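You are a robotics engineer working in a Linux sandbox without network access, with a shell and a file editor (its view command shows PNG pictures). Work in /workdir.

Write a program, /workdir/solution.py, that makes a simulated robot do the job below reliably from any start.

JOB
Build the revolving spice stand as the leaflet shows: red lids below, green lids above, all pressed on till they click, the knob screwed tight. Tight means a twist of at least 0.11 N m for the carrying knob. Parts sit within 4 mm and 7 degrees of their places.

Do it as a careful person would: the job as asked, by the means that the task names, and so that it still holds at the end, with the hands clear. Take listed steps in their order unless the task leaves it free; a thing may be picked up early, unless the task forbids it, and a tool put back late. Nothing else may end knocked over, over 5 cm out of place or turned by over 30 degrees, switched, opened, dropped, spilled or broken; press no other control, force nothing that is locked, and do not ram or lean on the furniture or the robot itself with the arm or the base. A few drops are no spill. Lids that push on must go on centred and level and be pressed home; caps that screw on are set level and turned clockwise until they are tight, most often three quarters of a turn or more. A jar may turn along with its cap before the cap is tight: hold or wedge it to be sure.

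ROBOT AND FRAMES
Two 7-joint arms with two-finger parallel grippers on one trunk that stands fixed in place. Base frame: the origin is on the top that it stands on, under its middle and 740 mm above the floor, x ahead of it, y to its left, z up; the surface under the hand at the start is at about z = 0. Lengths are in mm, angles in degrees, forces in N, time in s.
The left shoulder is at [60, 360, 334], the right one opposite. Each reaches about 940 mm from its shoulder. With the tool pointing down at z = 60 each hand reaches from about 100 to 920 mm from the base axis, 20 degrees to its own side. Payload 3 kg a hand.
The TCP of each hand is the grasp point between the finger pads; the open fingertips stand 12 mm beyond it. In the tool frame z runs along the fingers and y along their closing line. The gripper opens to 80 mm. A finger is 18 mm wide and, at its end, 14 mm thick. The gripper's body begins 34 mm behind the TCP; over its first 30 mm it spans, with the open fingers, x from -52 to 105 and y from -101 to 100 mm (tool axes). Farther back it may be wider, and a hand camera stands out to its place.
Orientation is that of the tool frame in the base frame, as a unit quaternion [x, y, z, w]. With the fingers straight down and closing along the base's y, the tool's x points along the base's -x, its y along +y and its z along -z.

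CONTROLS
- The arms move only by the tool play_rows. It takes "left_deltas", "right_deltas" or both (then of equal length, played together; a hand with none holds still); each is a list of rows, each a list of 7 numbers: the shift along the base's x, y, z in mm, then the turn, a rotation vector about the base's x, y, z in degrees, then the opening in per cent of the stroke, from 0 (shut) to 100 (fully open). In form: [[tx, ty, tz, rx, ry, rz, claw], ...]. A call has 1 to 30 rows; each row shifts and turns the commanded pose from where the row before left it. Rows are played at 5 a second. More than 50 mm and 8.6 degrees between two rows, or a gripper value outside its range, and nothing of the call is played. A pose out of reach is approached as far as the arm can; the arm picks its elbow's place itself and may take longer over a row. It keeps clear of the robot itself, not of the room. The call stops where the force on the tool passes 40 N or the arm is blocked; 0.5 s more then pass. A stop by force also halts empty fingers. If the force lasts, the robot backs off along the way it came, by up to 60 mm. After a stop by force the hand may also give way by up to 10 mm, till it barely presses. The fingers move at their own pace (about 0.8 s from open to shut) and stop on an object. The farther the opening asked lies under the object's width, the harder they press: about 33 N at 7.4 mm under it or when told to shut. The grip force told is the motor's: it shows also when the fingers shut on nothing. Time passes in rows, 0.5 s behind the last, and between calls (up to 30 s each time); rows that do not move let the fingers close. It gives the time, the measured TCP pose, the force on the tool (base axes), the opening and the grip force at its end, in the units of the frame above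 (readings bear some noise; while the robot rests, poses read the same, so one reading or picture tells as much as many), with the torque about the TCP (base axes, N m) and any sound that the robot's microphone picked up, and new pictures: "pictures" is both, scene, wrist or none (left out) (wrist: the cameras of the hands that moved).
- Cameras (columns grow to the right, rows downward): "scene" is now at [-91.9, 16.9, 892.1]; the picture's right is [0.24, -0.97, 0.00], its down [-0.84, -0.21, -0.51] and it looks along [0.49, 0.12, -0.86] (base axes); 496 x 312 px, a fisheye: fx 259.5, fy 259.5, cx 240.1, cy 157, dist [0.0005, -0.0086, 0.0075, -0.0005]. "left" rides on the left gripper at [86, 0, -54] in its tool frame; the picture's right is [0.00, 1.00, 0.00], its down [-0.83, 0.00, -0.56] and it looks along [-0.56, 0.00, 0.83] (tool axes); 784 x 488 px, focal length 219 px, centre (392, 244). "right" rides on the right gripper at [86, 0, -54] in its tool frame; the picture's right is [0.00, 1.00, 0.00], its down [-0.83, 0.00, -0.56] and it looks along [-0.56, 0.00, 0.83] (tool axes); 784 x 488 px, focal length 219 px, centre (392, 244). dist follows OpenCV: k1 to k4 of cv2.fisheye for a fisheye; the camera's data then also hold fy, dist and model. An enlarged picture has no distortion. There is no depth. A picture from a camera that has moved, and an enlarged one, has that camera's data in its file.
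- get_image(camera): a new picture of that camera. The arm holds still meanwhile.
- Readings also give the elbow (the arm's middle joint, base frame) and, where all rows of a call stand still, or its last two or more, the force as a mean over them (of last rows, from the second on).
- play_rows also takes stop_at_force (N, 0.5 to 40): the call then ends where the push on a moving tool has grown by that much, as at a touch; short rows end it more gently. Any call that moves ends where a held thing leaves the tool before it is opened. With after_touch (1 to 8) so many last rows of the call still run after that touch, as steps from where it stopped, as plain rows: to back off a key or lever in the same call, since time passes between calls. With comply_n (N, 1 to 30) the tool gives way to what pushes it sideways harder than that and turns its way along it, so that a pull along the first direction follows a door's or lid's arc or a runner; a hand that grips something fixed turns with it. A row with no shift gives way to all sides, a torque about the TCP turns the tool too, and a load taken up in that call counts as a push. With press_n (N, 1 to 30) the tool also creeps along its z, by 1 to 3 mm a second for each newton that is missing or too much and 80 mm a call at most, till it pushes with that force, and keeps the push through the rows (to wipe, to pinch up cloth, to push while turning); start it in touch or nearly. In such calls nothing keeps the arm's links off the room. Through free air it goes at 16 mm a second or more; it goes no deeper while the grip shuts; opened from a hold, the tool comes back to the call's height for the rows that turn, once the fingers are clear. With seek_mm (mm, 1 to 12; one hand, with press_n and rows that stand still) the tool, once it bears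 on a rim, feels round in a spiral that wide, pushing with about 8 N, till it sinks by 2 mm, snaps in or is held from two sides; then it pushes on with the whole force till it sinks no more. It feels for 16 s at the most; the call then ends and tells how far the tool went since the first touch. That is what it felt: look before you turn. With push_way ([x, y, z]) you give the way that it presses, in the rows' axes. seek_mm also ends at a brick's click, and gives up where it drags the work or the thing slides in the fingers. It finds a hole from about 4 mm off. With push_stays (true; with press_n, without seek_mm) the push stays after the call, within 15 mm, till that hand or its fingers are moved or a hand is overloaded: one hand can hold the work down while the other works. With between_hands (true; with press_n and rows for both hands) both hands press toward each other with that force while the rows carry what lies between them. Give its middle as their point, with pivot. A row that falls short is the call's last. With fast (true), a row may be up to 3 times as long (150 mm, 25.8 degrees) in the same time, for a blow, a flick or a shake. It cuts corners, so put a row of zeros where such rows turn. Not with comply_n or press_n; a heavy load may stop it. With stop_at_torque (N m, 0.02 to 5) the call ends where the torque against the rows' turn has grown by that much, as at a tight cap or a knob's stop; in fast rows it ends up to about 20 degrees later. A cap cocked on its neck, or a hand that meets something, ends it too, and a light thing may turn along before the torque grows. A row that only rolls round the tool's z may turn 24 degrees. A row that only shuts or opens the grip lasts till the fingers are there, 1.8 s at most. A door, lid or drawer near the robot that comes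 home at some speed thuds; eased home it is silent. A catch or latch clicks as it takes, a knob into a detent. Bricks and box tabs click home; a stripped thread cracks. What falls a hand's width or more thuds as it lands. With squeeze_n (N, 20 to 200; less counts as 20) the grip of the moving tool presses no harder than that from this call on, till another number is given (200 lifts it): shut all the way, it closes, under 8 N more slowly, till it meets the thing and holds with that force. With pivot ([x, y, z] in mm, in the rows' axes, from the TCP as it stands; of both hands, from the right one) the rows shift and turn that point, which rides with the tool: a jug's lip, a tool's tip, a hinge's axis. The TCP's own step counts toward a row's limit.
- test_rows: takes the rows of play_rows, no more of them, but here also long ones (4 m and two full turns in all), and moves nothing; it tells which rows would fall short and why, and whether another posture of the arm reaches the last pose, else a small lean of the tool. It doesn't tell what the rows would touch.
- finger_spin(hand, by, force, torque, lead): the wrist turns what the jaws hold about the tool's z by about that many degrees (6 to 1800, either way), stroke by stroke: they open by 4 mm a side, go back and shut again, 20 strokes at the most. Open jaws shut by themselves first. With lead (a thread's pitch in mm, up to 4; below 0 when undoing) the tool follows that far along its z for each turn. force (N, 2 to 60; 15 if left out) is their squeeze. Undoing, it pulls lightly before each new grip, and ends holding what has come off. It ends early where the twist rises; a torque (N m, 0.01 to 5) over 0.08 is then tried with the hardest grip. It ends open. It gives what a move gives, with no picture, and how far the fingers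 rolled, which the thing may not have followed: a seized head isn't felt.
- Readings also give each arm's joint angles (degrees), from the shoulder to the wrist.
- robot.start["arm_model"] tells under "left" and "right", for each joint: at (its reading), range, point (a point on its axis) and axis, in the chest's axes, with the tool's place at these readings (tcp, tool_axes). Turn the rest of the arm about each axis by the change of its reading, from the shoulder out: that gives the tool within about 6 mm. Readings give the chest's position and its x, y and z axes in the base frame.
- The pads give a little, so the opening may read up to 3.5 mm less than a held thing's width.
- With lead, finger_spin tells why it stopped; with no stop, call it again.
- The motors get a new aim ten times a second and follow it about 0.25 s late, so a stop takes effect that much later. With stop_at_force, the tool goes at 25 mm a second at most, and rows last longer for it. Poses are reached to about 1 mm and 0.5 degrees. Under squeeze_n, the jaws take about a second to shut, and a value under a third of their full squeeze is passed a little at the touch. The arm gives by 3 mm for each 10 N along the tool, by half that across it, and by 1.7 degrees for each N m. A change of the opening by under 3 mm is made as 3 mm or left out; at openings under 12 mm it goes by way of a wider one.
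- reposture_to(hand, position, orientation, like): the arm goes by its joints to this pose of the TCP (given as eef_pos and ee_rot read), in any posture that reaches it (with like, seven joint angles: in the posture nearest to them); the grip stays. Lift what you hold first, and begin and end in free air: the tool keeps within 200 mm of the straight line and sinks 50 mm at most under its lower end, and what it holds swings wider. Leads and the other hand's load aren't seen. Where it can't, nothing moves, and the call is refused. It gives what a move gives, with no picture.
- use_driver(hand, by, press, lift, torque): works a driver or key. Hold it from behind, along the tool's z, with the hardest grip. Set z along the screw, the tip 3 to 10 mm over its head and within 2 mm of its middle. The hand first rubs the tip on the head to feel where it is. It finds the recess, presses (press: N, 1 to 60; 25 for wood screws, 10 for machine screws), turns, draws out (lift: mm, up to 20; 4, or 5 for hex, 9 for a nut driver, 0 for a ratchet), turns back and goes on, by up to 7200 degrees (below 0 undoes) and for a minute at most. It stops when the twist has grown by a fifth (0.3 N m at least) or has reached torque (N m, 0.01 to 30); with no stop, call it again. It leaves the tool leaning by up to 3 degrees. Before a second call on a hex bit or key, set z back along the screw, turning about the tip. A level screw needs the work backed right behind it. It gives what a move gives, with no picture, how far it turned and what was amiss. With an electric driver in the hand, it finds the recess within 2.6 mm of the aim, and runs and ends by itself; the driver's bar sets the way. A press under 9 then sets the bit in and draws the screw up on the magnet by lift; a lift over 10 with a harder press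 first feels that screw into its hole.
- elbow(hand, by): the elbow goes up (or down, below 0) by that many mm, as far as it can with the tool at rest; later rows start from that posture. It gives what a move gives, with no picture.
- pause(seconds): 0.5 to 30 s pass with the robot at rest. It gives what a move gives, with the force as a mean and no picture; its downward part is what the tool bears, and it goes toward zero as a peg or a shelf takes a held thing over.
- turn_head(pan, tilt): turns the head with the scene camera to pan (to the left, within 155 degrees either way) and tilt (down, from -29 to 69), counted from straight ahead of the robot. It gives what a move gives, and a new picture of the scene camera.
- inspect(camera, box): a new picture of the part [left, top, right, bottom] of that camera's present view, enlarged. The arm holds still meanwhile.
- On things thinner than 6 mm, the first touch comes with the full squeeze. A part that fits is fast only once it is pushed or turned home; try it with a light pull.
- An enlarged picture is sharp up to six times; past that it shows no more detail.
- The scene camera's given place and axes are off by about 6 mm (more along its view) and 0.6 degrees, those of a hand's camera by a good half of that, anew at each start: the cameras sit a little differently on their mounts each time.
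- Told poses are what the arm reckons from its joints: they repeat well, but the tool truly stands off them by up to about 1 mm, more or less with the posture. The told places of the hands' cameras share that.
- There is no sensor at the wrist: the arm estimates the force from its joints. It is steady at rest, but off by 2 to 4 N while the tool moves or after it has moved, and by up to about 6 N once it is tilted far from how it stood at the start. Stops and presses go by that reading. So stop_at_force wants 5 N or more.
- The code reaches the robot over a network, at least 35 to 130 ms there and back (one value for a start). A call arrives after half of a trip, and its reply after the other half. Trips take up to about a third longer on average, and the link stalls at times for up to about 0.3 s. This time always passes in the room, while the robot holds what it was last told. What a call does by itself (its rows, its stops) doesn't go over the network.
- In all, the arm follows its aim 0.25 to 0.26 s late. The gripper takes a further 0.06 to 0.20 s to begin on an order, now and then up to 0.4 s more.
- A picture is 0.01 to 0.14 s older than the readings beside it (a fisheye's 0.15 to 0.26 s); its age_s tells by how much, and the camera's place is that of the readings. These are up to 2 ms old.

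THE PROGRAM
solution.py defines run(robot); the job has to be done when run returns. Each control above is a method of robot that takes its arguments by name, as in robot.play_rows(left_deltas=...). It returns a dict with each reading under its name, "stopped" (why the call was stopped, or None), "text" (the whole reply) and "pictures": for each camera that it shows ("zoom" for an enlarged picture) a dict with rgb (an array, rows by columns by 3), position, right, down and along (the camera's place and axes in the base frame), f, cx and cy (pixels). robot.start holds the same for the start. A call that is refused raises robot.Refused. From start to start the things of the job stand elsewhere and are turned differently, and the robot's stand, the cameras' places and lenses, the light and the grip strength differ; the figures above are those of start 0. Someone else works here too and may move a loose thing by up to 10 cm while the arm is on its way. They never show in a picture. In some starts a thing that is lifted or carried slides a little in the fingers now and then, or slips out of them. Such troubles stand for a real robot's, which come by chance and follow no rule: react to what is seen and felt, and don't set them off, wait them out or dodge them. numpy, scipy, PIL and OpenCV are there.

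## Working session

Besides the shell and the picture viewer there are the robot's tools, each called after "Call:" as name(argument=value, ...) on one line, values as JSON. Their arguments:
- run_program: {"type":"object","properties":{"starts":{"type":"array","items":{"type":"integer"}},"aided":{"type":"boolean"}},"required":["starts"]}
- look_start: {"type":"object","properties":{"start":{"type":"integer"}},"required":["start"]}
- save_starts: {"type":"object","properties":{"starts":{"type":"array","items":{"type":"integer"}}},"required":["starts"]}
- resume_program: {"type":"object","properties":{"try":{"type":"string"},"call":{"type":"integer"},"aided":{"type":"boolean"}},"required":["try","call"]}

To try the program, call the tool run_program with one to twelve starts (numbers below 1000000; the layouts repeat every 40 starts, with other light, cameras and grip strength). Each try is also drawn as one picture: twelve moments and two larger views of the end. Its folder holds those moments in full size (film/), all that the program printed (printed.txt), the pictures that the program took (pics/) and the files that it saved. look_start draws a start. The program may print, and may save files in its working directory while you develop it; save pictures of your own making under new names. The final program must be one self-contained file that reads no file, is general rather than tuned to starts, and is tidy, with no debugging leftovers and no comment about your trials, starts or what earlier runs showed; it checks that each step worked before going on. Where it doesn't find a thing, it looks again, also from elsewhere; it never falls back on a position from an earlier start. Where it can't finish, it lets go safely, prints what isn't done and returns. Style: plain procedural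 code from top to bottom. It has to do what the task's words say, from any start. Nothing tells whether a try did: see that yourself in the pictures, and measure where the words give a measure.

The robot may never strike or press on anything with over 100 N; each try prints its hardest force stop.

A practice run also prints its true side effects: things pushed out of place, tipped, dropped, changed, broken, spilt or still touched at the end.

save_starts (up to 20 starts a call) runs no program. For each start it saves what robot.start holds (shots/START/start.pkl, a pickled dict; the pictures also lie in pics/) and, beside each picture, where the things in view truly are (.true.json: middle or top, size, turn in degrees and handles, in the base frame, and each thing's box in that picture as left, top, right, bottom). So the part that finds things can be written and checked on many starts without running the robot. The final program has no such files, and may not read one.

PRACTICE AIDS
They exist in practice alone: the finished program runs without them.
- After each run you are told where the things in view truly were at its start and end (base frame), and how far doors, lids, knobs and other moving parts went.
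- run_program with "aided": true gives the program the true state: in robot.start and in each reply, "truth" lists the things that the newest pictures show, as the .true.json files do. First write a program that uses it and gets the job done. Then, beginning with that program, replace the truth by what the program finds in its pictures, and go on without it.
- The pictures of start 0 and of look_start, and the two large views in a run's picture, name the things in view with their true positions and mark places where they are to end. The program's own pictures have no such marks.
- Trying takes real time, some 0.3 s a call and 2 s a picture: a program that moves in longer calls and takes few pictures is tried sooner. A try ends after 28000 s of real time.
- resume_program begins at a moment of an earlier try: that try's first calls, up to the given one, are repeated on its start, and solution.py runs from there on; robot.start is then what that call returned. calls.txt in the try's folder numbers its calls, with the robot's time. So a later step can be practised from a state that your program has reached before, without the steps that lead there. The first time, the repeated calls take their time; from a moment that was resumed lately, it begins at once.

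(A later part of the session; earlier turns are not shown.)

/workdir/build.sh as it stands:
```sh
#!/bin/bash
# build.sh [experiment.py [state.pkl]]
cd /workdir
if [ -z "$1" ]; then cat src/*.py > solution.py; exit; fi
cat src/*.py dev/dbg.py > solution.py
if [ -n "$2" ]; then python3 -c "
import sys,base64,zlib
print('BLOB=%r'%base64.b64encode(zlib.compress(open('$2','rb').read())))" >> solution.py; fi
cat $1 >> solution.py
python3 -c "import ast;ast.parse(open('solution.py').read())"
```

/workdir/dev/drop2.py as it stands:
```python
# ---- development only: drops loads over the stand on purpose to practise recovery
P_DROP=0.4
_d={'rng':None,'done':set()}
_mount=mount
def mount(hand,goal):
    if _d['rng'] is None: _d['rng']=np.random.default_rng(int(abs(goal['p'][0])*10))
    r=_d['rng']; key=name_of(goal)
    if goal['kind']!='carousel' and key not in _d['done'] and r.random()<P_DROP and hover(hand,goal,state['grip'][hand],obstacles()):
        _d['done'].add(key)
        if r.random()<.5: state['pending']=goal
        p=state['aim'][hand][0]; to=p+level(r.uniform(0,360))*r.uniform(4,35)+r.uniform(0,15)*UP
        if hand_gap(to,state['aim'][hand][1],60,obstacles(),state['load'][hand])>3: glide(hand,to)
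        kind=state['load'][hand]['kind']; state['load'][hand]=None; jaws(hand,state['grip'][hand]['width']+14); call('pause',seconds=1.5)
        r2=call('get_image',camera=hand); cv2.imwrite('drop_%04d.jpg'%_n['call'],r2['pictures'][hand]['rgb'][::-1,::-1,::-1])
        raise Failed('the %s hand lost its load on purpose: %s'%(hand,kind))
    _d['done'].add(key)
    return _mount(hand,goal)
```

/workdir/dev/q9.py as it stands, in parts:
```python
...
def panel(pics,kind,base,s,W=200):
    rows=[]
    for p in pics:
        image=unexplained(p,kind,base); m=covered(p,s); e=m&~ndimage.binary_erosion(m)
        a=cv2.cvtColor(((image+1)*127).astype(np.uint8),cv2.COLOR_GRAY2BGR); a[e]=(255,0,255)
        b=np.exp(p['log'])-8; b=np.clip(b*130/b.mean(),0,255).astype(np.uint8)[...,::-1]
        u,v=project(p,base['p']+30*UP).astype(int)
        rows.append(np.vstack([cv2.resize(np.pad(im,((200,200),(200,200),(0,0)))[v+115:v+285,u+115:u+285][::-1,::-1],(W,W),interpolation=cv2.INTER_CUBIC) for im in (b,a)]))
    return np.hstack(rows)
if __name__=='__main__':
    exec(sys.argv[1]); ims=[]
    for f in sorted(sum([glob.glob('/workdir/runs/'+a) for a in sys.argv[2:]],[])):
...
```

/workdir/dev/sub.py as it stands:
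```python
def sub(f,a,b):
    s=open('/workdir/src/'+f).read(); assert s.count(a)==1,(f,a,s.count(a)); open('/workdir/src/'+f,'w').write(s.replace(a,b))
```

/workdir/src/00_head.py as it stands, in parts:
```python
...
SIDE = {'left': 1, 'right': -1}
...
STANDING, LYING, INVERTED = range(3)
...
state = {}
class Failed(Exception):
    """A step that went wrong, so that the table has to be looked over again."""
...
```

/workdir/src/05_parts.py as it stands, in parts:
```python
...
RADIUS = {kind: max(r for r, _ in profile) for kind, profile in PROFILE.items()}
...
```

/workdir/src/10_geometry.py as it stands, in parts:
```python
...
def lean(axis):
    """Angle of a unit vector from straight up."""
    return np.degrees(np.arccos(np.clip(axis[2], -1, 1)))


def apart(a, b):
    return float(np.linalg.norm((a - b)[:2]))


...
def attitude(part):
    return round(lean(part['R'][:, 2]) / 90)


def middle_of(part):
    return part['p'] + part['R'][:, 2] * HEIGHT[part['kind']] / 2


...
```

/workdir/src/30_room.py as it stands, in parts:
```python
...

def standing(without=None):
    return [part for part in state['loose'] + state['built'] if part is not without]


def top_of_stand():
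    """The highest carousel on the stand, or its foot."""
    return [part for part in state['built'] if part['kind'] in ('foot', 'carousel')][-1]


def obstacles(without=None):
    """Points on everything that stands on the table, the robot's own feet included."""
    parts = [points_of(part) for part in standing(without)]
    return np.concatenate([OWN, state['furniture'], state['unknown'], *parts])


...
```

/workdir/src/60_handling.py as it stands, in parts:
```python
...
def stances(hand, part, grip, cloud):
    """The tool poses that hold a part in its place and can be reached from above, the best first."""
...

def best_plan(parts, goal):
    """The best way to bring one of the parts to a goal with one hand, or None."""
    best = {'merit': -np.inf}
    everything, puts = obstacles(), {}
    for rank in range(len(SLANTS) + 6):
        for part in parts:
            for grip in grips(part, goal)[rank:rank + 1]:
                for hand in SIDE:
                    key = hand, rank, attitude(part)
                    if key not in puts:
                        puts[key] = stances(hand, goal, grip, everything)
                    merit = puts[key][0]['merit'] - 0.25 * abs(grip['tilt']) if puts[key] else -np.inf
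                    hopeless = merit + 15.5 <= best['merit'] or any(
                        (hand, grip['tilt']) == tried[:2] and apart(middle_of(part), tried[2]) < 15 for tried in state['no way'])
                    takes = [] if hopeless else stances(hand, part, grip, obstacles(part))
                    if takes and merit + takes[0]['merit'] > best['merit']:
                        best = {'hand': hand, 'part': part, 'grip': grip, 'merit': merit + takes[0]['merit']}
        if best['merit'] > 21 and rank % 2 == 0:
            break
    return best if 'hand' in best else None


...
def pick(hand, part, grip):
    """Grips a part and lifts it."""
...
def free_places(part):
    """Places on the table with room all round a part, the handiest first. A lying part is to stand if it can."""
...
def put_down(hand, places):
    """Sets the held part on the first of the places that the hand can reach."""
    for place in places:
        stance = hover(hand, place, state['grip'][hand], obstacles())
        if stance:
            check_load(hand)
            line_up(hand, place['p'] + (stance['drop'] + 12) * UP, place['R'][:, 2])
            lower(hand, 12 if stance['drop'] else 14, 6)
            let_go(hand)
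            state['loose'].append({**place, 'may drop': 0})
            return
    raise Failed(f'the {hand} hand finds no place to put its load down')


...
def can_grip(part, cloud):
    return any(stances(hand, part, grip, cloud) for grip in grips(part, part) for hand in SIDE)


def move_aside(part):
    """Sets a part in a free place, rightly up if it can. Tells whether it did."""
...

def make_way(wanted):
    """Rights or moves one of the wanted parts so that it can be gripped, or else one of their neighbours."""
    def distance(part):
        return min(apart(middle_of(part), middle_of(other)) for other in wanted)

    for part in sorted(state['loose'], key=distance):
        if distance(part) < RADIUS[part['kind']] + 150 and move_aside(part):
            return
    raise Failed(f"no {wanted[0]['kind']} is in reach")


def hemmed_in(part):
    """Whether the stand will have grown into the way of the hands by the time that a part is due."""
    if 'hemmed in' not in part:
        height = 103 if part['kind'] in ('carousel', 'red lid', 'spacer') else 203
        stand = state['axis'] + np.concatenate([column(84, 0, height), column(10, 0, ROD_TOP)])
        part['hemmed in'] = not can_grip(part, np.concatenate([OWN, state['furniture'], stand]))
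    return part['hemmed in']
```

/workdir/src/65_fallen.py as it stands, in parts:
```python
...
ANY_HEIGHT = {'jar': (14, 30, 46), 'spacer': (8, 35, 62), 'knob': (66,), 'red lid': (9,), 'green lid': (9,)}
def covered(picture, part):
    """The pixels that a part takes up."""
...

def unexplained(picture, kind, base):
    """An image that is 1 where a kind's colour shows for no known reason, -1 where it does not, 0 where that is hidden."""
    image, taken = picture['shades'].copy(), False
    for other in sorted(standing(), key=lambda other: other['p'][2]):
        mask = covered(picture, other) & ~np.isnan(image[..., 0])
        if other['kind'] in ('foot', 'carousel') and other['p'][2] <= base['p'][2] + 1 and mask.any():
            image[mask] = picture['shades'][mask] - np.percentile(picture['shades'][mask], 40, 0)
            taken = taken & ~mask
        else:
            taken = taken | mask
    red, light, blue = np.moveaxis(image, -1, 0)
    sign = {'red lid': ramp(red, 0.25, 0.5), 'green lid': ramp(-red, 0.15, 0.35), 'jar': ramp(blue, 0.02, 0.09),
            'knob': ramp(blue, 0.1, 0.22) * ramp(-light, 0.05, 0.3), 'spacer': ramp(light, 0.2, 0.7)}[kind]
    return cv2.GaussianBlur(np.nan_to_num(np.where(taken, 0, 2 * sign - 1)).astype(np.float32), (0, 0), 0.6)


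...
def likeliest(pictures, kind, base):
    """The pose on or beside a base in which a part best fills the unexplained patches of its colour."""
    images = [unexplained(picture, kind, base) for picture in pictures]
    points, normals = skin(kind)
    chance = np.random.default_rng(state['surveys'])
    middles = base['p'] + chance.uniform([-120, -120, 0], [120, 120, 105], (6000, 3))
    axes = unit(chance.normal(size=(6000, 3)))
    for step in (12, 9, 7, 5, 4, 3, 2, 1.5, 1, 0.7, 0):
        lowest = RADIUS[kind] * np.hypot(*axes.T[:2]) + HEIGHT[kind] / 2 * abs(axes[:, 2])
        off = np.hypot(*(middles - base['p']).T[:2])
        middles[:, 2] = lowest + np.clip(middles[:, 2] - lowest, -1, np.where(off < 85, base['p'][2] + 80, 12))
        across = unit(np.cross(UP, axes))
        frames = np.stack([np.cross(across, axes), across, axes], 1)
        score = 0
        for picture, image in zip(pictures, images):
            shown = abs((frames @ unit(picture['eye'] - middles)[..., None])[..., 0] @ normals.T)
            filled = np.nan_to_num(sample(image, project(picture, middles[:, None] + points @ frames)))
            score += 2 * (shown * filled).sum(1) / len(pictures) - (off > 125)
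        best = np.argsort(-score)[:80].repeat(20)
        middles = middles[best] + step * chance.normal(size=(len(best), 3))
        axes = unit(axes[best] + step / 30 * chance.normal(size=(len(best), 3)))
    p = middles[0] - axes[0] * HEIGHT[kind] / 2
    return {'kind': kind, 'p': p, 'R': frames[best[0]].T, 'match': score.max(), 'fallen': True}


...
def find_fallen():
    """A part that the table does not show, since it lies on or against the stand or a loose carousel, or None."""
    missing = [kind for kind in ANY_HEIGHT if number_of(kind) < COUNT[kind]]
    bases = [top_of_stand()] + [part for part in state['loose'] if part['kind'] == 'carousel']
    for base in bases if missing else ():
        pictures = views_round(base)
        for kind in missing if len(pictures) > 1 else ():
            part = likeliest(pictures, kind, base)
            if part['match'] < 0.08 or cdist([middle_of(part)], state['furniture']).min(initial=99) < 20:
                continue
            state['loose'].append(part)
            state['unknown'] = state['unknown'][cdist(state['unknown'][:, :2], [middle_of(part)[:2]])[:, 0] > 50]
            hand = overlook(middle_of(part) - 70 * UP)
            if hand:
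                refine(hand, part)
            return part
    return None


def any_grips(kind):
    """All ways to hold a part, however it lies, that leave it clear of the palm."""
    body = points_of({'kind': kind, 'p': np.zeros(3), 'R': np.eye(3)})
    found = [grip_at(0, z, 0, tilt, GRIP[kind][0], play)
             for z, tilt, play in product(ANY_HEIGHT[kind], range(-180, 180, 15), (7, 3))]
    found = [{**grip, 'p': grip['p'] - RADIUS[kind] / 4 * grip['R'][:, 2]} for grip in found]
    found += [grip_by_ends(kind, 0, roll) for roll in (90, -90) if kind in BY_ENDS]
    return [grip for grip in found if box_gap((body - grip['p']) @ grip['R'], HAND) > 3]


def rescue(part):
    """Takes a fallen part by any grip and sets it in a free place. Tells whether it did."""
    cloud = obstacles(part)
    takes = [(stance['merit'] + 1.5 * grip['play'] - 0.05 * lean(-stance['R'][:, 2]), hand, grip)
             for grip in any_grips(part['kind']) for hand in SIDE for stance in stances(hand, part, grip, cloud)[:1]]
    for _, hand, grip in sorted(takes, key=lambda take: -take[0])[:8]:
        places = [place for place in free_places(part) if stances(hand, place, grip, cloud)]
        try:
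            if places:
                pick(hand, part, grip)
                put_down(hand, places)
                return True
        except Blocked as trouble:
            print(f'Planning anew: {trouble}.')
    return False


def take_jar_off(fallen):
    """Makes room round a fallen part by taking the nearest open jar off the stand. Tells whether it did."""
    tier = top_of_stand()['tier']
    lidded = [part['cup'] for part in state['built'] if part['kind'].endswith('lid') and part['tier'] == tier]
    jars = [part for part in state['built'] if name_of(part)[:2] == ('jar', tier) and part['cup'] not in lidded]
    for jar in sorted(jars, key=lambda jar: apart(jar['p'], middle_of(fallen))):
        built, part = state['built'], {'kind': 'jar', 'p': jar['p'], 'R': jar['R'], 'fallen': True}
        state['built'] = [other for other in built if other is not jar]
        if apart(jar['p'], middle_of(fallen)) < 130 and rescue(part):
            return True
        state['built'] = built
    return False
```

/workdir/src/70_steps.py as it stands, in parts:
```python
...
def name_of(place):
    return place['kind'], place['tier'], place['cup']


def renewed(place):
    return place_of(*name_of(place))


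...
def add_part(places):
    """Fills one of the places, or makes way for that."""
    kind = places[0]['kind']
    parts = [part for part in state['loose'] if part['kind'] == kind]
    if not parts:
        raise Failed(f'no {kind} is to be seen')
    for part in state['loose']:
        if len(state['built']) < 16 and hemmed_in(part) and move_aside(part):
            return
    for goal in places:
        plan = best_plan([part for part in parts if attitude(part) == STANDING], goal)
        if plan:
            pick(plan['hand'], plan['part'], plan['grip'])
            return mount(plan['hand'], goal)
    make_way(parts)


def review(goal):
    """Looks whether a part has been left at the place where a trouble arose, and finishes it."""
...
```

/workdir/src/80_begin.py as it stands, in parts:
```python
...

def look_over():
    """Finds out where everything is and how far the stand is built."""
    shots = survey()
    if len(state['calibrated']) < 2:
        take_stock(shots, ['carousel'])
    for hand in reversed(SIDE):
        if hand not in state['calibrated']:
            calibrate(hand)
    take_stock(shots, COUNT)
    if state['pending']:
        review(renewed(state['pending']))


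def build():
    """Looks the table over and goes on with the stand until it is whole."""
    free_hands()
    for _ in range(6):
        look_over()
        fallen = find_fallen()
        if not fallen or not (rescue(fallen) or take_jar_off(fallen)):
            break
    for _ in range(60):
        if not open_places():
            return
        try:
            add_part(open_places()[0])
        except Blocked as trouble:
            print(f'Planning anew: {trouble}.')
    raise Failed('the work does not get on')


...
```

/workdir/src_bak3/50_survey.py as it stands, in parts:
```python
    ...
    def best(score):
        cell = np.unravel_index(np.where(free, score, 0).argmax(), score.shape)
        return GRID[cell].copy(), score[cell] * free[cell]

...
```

View /workdir/tmp/a.png

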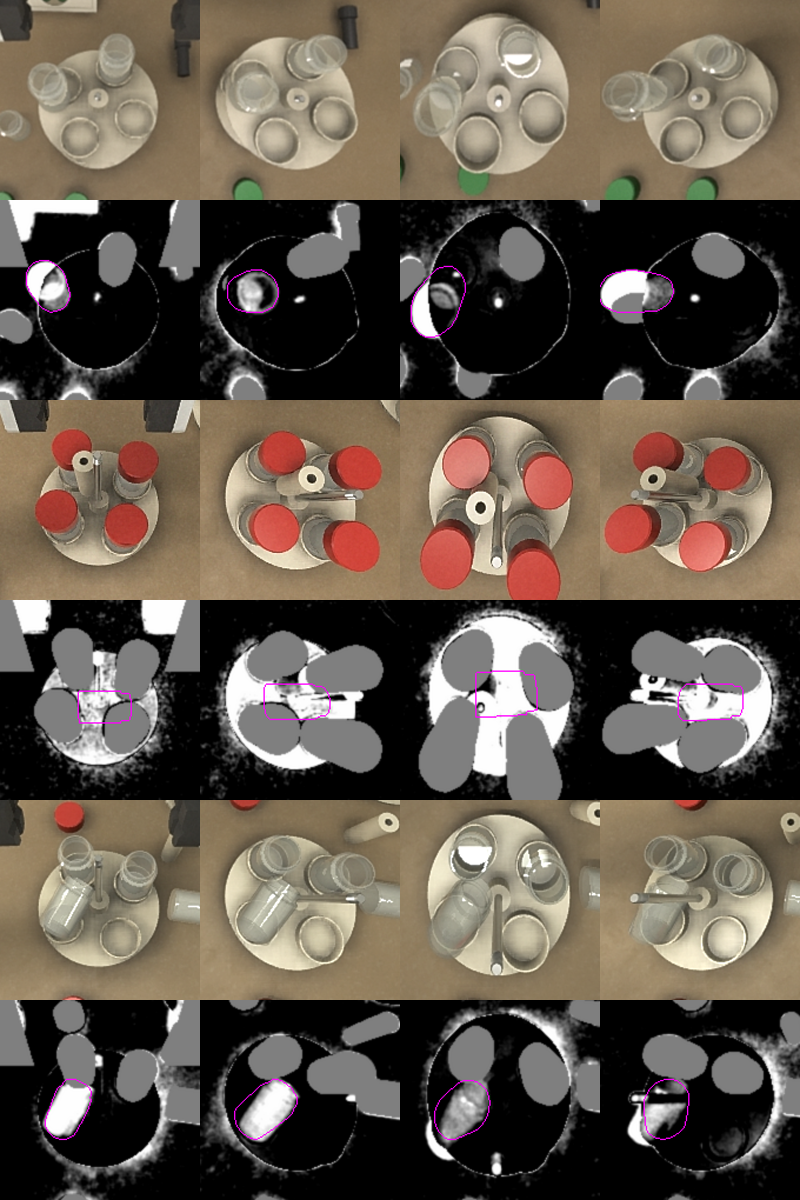

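```bash
cd /workdir/dev && python3 - <<'E'
from sub import sub
sub('65_fallen.py',"""    image, taken = picture['shades'].copy(), False
    for other in sorted(standing(), key=lambda other: other['p'][2]):
        mask = covered(picture, other) & ~np.isnan(image[..., 0])
        if other['kind'] in ('foot', 'carousel') and other['p'][2] <= base['p'][2] + 1 and mask.any():
            image[mask] = picture['shades'][mask] - np.percentile(picture['shades'][mask], 40, 0)
            taken = taken & ~mask
        else:
            taken = taken | mask
""","""    image, front = picture['shades'].copy(), np.isnan(picture['shades'][..., 0])
    for other in sorted(standing(), key=lambda other: -other['p'][2]):
        mask = covered(picture, other) & ~front
        front |= mask
        if mask.any():
            image[mask] = GAIN * (image[mask] - np.percentile(image[mask], PC, 0)) if other['kind'] in ('foot', 'carousel') else np.nan
""")
sub('65_fallen.py',"np.nan_to_num(np.where(taken, 0, 2 * sign - 1)).astype(np.float32)","np.nan_to_num(2 * sign - 1).astype(np.float32)")
E
for v in 'GAIN,PC=1,40' 'GAIN,PC=1.6,40' 'GAIN,PC=2.2,50' 'GAIN,PC=3,50'; do echo $v; python3 q9.py $v '040_start42/stray_43*' '040_start45/stray_0*' '040_start55/stray_0[36][26]0*' '040_start55/stray_0374*' '040_start55/stray_1867*' '040_start55/stray_1009*' '040_start57/stray*' '040_start58/stray_0*' '040_start58/stray_15*' | sed 's/040_start//; s/.pkl//; s/  */ /g'; done
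```

```text
GAIN,PC=1,40
GAIN,PC=1.6,40
GAIN,PC=2.2,50
GAIN,PC=3,50Traceback (most recent call last):
  File "/workdir/dev/q9.py", line 23, in <module>
    pics,base,kind,truth=loadstray(f); kind=globals().get('KIND') or kind; t=stray_truth(truth,kind,base); s=likeliest(pics,kind,base)
                                                                                                             ~~~~~~~~~^^^^^^^^^^^^^^^^
  File "<string>", line 1324, in likeliest
  File "<string>", line 1304, in unexplained
NameError: name 'GAIN' is not defined
Traceback (most recent call last):
  File "/workdir/dev/q9.py", line 23, in <module>
    pics,base,kind,truth=loadstray(f); kind=globals().get('KIND') or kind; t=stray_truth(truth,kind,base); s=likeliest(pics,kind,base)
                                                                                                             ~~~~~~~~~^^^^^^^^^^^^^^^^
  File "<string>", line 1324, in likeliest
  File "<string>", line 1304, in unexplained
NameError: name 'GAIN' is not defined
Traceback (most recent call last):
  File "/workdir/dev/q9.py", line 23, in <module>
    pics,base,kind,truth=loadstray(f); kind=globals().get('KIND') or kind; t=stray_truth(truth,kind,base); s=likeliest(pics,kind,base)
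                                                                                                             ~~~~~~~~~^^^^^^^^^^^^^^^^
  File "<string>", line 1324, in likeliest
  File "<string>", line 1304, in unexplained
NameError: name 'GAIN' is not defined
Traceback (most recent call last):
  File "/workdir/dev/q9.py", line 23, in <module>
    pics,base,kind,truth=loadstray(f); kind=globals().get('KIND') or kind; t=stray_truth(truth,kind,base); s=likeliest(pics,kind,base)
                                                                                                             ~~~~~~~~~^^^^^^^^^^^^^^^^
  File "<string>", line 1324, in likeliest
  File "<string>", line 1304, in unexplained
NameError: name 'GAIN' is not defined
```

```bash
cd /workdir/dev && sed -i 's/exec(sys.argv\[1\]); ims/import q2; exec(sys.argv[1],vars(q2)); KIND=getattr(q2,"KIND",None); ims/' q9.py && cat > cases.txt <<'E'
040_start42/stray_43* 040_start45/stray_0* 040_start55/stray_0[36][26]0* 040_start55/stray_0374* 040_start55/stray_1867* 040_start55/stray_1009* 040_start57/stray* 040_start58/stray_0* 040_start58/stray_15*
E
set -f; for v in 'GAIN,PC=1,40' 'GAIN,PC=1.6,40' 'GAIN,PC=2.4,50'; do echo $v; python3 q9.py $v $(cat cases.txt) | sed 's/040_start//; s/.pkl//; s/  */ /g'; done
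```

```text
GAIN,PC=1,40
42_4342 jar 0.10 [ 7. 60. 51.] tilt 0 | err [2. 3. 1.] tilt 0
45_0838 jar 0.40 [-39. -33. 27.] tilt 68 | err [-6. -3. -8.] tilt 72
55_0360 jar -0.42 [-64. 16. 17.] tilt 11 | absent
55_0374 jar -0.40 [-112. -55. 52.] tilt 32 | absent
55_0620 jar -0.00 [46. 28. 31.] tilt 178 | absent
55_1009 red lid 0.40 [ -3. -22. 50.] tilt 98 | err [-1. -1. -1.] tilt 78
55_1867 jar -0.00 [45. 30. 40.] tilt 179 | absent
57_0514 jar 0.62 [ 25. -43. 33.] tilt 66 | err [-0. -2. -2.] tilt 71
58_0542 jar 0.28 [-13. 40. 31.] tilt 70 | err [-2. 2. -6.] tilt 66
58_1566 jar 0.07 [-0. 61. 49.] tilt 4 | err [1. 3. 1.] tilt 2
GAIN,PC=1.6,40
42_4342 jar 0.38 [ 7. 60. 51.] tilt 1 | err [1. 2. 1.] tilt 0
45_0838 jar 0.70 [-39. -32. 27.] tilt 67 | err [-6. -3. -8.] tilt 72
55_0360 jar -0.17 [-64. 17. 17.] tilt 10 | absent
55_0374 jar -0.41 [-112. -54. 52.] tilt 32 | absent
55_0620 jar -0.00 [-46. -29. 30.] tilt 179 | absent
55_1009 red lid 0.46 [ -1. -21. 51.] tilt 100 | err [ 0. -0. -0.] tilt 78
55_1867 jar -0.00 [ 30. -45. 45.] tilt 179 | absent
57_0514 jar 0.79 [ 25. -43. 34.] tilt 66 | err [-1. -1. -1.] tilt 71
58_0542 jar 0.57 [-13. 39. 33.] tilt 66 | err [-3. 1. -4.] tilt 66
58_1566 jar 0.27 [ 0. 61. 50.] tilt 3 | err [1. 3. 2.] tilt 2
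GAIN,PC=2.4,50
42_4342 jar 0.47 [ 6. 59. 52.] tilt 2 | err [1. 2. 2.] tilt 0
45_0838 jar 0.74 [-39. -32. 27.] tilt 66 | err [-6. -3. -8.] tilt 72
55_0360 jar -0.09 [-58. 17. 17.] tilt 14 | absent
55_0374 jar -0.35 [-13. 61. 37.] tilt 14 | absent
55_0620 jar 0.00 [46. 29. 32.] tilt 178 | absent
55_1009 red lid 0.49 [ -2. -21. 50.] tilt 100 | err [ 0. 0. -1.] tilt 78
55_1867 jar 0.00 [ 30. -44. 24.] tilt 177 | absent
57_0514 jar 0.83 [ 24. -42. 35.] tilt 67 | err [-1. -1. -0.] tilt 71
58_0542 jar 0.63 [-13. 39. 33.] tilt 65 | err [-3. 1. -4.] tilt 66
58_1566 jar 0.34 [ 0. 60. 51.] tilt 1 | err [1. 2. 3.] tilt 2
```

```bash
cd /workdir/dev && python3 - <<'E'
from sub import sub
sub('65_fallen.py',"""        if mask.any():
            image[mask] = GAIN * (image[mask] - np.percentile(image[mask], PC, 0)) if other['kind'] in ('foot', 'carousel') else np.nan
""","""        flat = other['kind'] in ('foot', 'carousel') and mask.any()
        image[mask] = 2.2 * (image[mask] - np.median(image[mask], 0)) if flat else np.nan
""")
sub('65_fallen.py',"def unexplained(picture, kind, base):","def unexplained(picture, kind):")
sub('65_fallen.py',"unexplained(picture, kind, base) for","unexplained(picture, kind) for")
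sub('65_fallen.py',"""        middles[:, 2] = lowest + np.clip(middles[:, 2] - lowest, -1, np.where(off < 85, base['p'][2] + 80, 12))
""","""        floor, ceiling = np.where(off < 70, base['p'][2] + 3, -1), np.where(off < 85, base['p'][2] + 80, 12)
        middles[:, 2] = lowest + np.clip(middles[:, 2] - lowest, floor, ceiling)
""")
sub('65_fallen.py',"part['match'] < 0.08","part['match'] < 0.12")
E
sed -i 's/unexplained(p,kind,base)/unexplained(p,kind)/' q9.py; set -f; python3 q9.py '' $(cat cases.txt) 040_start55/stray_1182* | sed 's/040_start//; s/.pkl//; s/  */ /g'; python3 q9.py 'KIND="spacer"' 040_start55/stray_1867* 040_start55/stray_0620* 040_start45/stray_2091*;  python3 q9.py 'KIND="knob"' 040_start55/stray_1867* 040_start55/stray_0620* 040_start45/stray_2091*
```

```text
42_4342 jar 0.45 [ 7. 59. 51.] tilt 2 | err [1. 2. 1.] tilt 0
45_0838 jar 0.71 [-37. -32. 30.] tilt 81 | err [-4. -2. -5.] tilt 72
55_0360 jar -0.13 [-68. 18. 15.] tilt 174 | absent
55_0374 jar -0.40 [-14. 60. 42.] tilt 16 | absent
55_0620 jar -0.00 [45. 30. 38.] tilt 3 | absent
55_1009 red lid 0.49 [ -2. -21. 50.] tilt 100 | err [-0. -0. -1.] tilt 78
55_1182 red lid 1.06 [ 12. -59. 19.] tilt 159 | err [ 1. 1. -3.] tilt 27
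55_1867 jar -0.00 [-45. -30. 43.] tilt 179 | absent
57_0514 jar 0.81 [ 24. -42. 35.] tilt 69 | err [-1. -0. 0.] tilt 71
58_0542 jar 0.60 [-13. 39. 34.] tilt 73 | err [-2. 1. -3.] tilt 66
58_1566 jar 0.32 [ 0. 61. 49.] tilt 3 | err [1. 3. 1.] tilt 2
040_start45_2091.pkl spacer 0.19 [-70.   2.  -8.] tilt 75 | absent
040_start55_0620.pkl spacer 0.01 [-42. -23.  50.] tilt 172 | absent
040_start55_1867.pkl spacer 0.26 [-69.  12.  -2.] tilt 77 | err [-85.  -3. -67.] tilt 2
040_start45_2091.pkl knob 0.00 [-40. -38.  45.] tilt 3 | absent
040_start55_0620.pkl knob -0.00 [-46. -28.  42.] tilt 179 | absent
040_start55_1867.pkl knob 0.00 [-45. -32.  43.] tilt 4 | absent
```

```bash
cd /workdir/dev && python3 - <<'E'
from sub import sub
import re
sub('65_fallen.py',"image[mask] = 2.2 * (image[mask] - np.median(image[mask], 0)) if flat","image[mask] = (image[mask] - np.median(image[mask], 0)) * [2.2, 1, 2.2] if flat")
s=open('/workdir/src/65_fallen.py').read()
s=s[:s.index('def rescue(part):')]+'''def rescue(part):
    """Takes an awkward part by any grip and sets it in a free place. Tells whether it did."""
    part['fallen'], cloud = True, obstacles(part)
    takes = [(stance['merit'] + 1.5 * grip['play'] - 0.05 * lean(-stance['R'][:, 2]), hand, grip)
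             for grip, hand in product(any_grips(part['kind']), SIDE) if not barred(hand, part, grip)
             for stance in stances(hand, part, grip, cloud)[:1]]
    for _, hand, grip in sorted(takes, key=lambda take: -take[0])[:20]:
        places = [place for place in free_places(part) if stances(hand, place, grip, cloud)]
        if places:
            pick(hand, part, grip)
            put_down(hand, places)
            return True
    return False


def take_jar_off(fallen):
    """Makes room round a fallen part by taking the nearest open jar off the stand. Tells whether it did."""
    built, loose, tier = state['built'], state['loose'], top_of_stand()['tier']
    lidded = [part['cup'] for part in built if part['kind'].endswith('lid') and part['tier'] == tier]
    jars = [part for part in built if name_of(part)[:2] == ('jar', tier) and part['cup'] not in lidded]
    for jar in sorted(jars, key=lambda jar: apart(jar['p'], middle_of(fallen))):
        part = {'kind': 'jar', 'p': jar['p'], 'R': jar['R']}
        state['built'], state['loose'] = [other for other in built if other is not jar], loose + [part]
        if apart(jar['p'], middle_of(fallen)) < 130 and rescue(part):
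            return True
    state['built'], state['loose'] = built, loose
    return False


def make_way(wanted):
    """Rights or moves one of the wanted parts so that it can be gripped, or else one of their neighbours."""
    def distance(part):
        return min((apart(middle_of(part), middle_of(other)) - RADIUS[part['kind']] for other in crowded), default=999)

    if any(move_aside(part) for part in wanted):
        return
    crowded = [part for part in wanted if can_grip(part, obstacles(*state['loose']))]
    neighbours = [part for part in sorted(state['loose'], key=distance) if distance(part) < 150 and 'moved' not in part]
    if not any(move_aside(part) for part in neighbours) and not any(rescue(part) for part in wanted):
        raise Failed(f"no {wanted[0]['kind']} is in reach")
'''
s=s.replace('''    """A part that the table does not show, since it lies on or against the stand or a loose carousel, or None."""''',
'''    """Seeks a part that the table does not show, since it lies on or against the stand or a loose carousel."""''')
s=s.replace("""            return part
    return None
""","""            return
""")
s=s.replace("for z, tilt, play in product(ANY_HEIGHT[kind],","for z, tilt, play in product(ANY_HEIGHT[kind],")
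open('/workdir/src/65_fallen.py','w').write(s)
s=open('/workdir/src/60_handling.py').read()
s=s[:s.index('def make_way(wanted):')]+s[s.index('def hemmed_in(part):'):]
open('/workdir/src/60_handling.py','w').write(s)
sub('60_handling.py',"""                    merit = puts[key][0]['merit'] - 0.25 * abs(grip['tilt']) if puts[key] else -np.inf
                    hopeless = merit + 15.5 <= best['merit'] or any(
                        (hand, grip['tilt']) == tried[:2] and apart(middle_of(part), tried[2]) < 15 for tried in state['no way'])
""","""                    awkward = abs(grip['tilt']) * (1 if attitude(part) == INVERTED else 0.25)
                    merit = puts[key][0]['merit'] - awkward if puts[key] else -np.inf
                    hopeless = merit + 15.5 <= best['merit'] or barred(hand, part, grip)
""")
sub('60_handling.py',"def best_plan(parts, goal):",'''def barred(hand, part, grip):
    """Whether the robot has already found no way to this grip."""
    return any((hand, grip['tilt']) == (other, tilt) and apart(middle_of(part), spot) < 15
               for other, tilt, spot in state['no way'])


def best_plan(parts, goal):''')
sub('60_handling.py',"state['loose'].append({**place, 'may drop': 0})","state['loose'].append({**place, 'may drop': 0, 'moved': True})")
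sub('30_room.py',"""def standing(without=None):
    return [part for part in state['loose'] + state['built'] if part is not without]
""","""def standing(*without):
    return [part for part in state['loose'] + state['built'] if not any(part is other for other in without)]
""")
sub('30_room.py',"def obstacles(without=None):","def obstacles(*without):")
sub('30_room.py',"for part in standing(without)]","for part in standing(*without)]")
sub('70_steps.py',"""    for part in state['loose']:
        if len(state['built']) < 16 and hemmed_in(part) and move_aside(part):
            return
""","""    for part in state['loose']:
        if 'fallen' in part and (rescue(part) or take_jar_off(part)):
            raise Failed(f"things were moved for a fallen {part['kind']}")
        if len(state['built']) < 16 and hemmed_in(part) and move_aside(part):
            return
""")
sub('80_begin.py',"""    for _ in range(6):
        look_over()
        fallen = find_fallen()
        if not fallen or not (rescue(fallen) or take_jar_off(fallen)):
            break
""","""    look_over()
""")
sub('80_begin.py',"""        review(renewed(state['pending']))
""","""        review(renewed(state['pending']))
    find_fallen()
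""")
E
sed -n '/^def add_part/,/^def review/p' ../src/70_steps.py; grep -n "any_grips\|ANY_HEIGHT" ../src/*.py
```

```text
def add_part(places):
    """Fills one of the places, or makes way for that."""
    kind = places[0]['kind']
    parts = [part for part in state['loose'] if part['kind'] == kind]
    if not parts:
        raise Failed(f'no {kind} is to be seen')
    for part in state['loose']:
        if 'fallen' in part and (rescue(part) or take_jar_off(part)):
            raise Failed(f"things were moved for a fallen {part['kind']}")
        if len(state['built']) < 16 and hemmed_in(part) and move_aside(part):
            return
    for goal in places:
        plan = best_plan([part for part in parts if attitude(part) == STANDING], goal)
        if plan:
            pick(plan['hand'], plan['part'], plan['grip'])
            return mount(plan['hand'], goal)
    make_way(parts)


def review(goal):
../src/65_fallen.py:5:ANY_HEIGHT = {'jar': (14, 30, 46), 'spacer': (8, 35, 62), 'knob': (66,), 'red lid': (9,), 'green lid': (9,)}
../src/65_fallen.py:83:    missing = [kind for kind in ANY_HEIGHT if number_of(kind) < COUNT[kind]]
../src/65_fallen.py:99:def any_grips(kind):
../src/65_fallen.py:103:             for z, tilt, play in product(ANY_HEIGHT[kind], range(-180, 180, 15), (7, 3))]
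../src/65_fallen.py:113:             for grip, hand in product(any_grips(part['kind']), SIDE) if not barred(hand, part, grip)
```

```bash
cd /workdir/dev && python3 - <<'E'
from sub import sub
sub('65_fallen.py',"product(ANY_HEIGHT[kind], range","product(ANY_HEIGHT.get(kind, ()), range")
E
cat > names.py <<'E'
"""names.py: undefined and unused global names, long lines"""
import ast,builtins,glob,re
src=''.join(open(f).read() for f in sorted(glob.glob('/workdir/src/*.py'))); tree=ast.parse(src)
stored={n.id for n in ast.walk(tree) if isinstance(n,ast.Name) and isinstance(n.ctx,ast.Store)}|{n.name for n in ast.walk(tree) if isinstance(n,(ast.FunctionDef,ast.ClassDef,ast.ExceptHandler))}|{n.arg for n in ast.walk(tree) if isinstance(n,ast.arg)}|{(a.asname or a.name) for n in ast.walk(tree) if isinstance(n,(ast.Import,ast.ImportFrom)) for a in n.names}
loaded={n.id for n in ast.walk(tree) if isinstance(n,ast.Name) and isinstance(n.ctx,ast.Load)}
print('undefined',loaded-stored-set(dir(builtins))); print('unused',stored-loaded-{None,'_','run'})
print('long',[(i+1,len(l)) for i,l in enumerate(src.split('\n')) if len(l)>120].__len__(),'lines',src.count('\n'))
E
python3 names.py; cd ..; sed -i 's/^P_DROP=0.4/P_DROP=0.3/' dev/drop2.py; ./build.sh dev/drop2.py
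```

```text
undefined set()
unused set()
long 8 lines 1736
```

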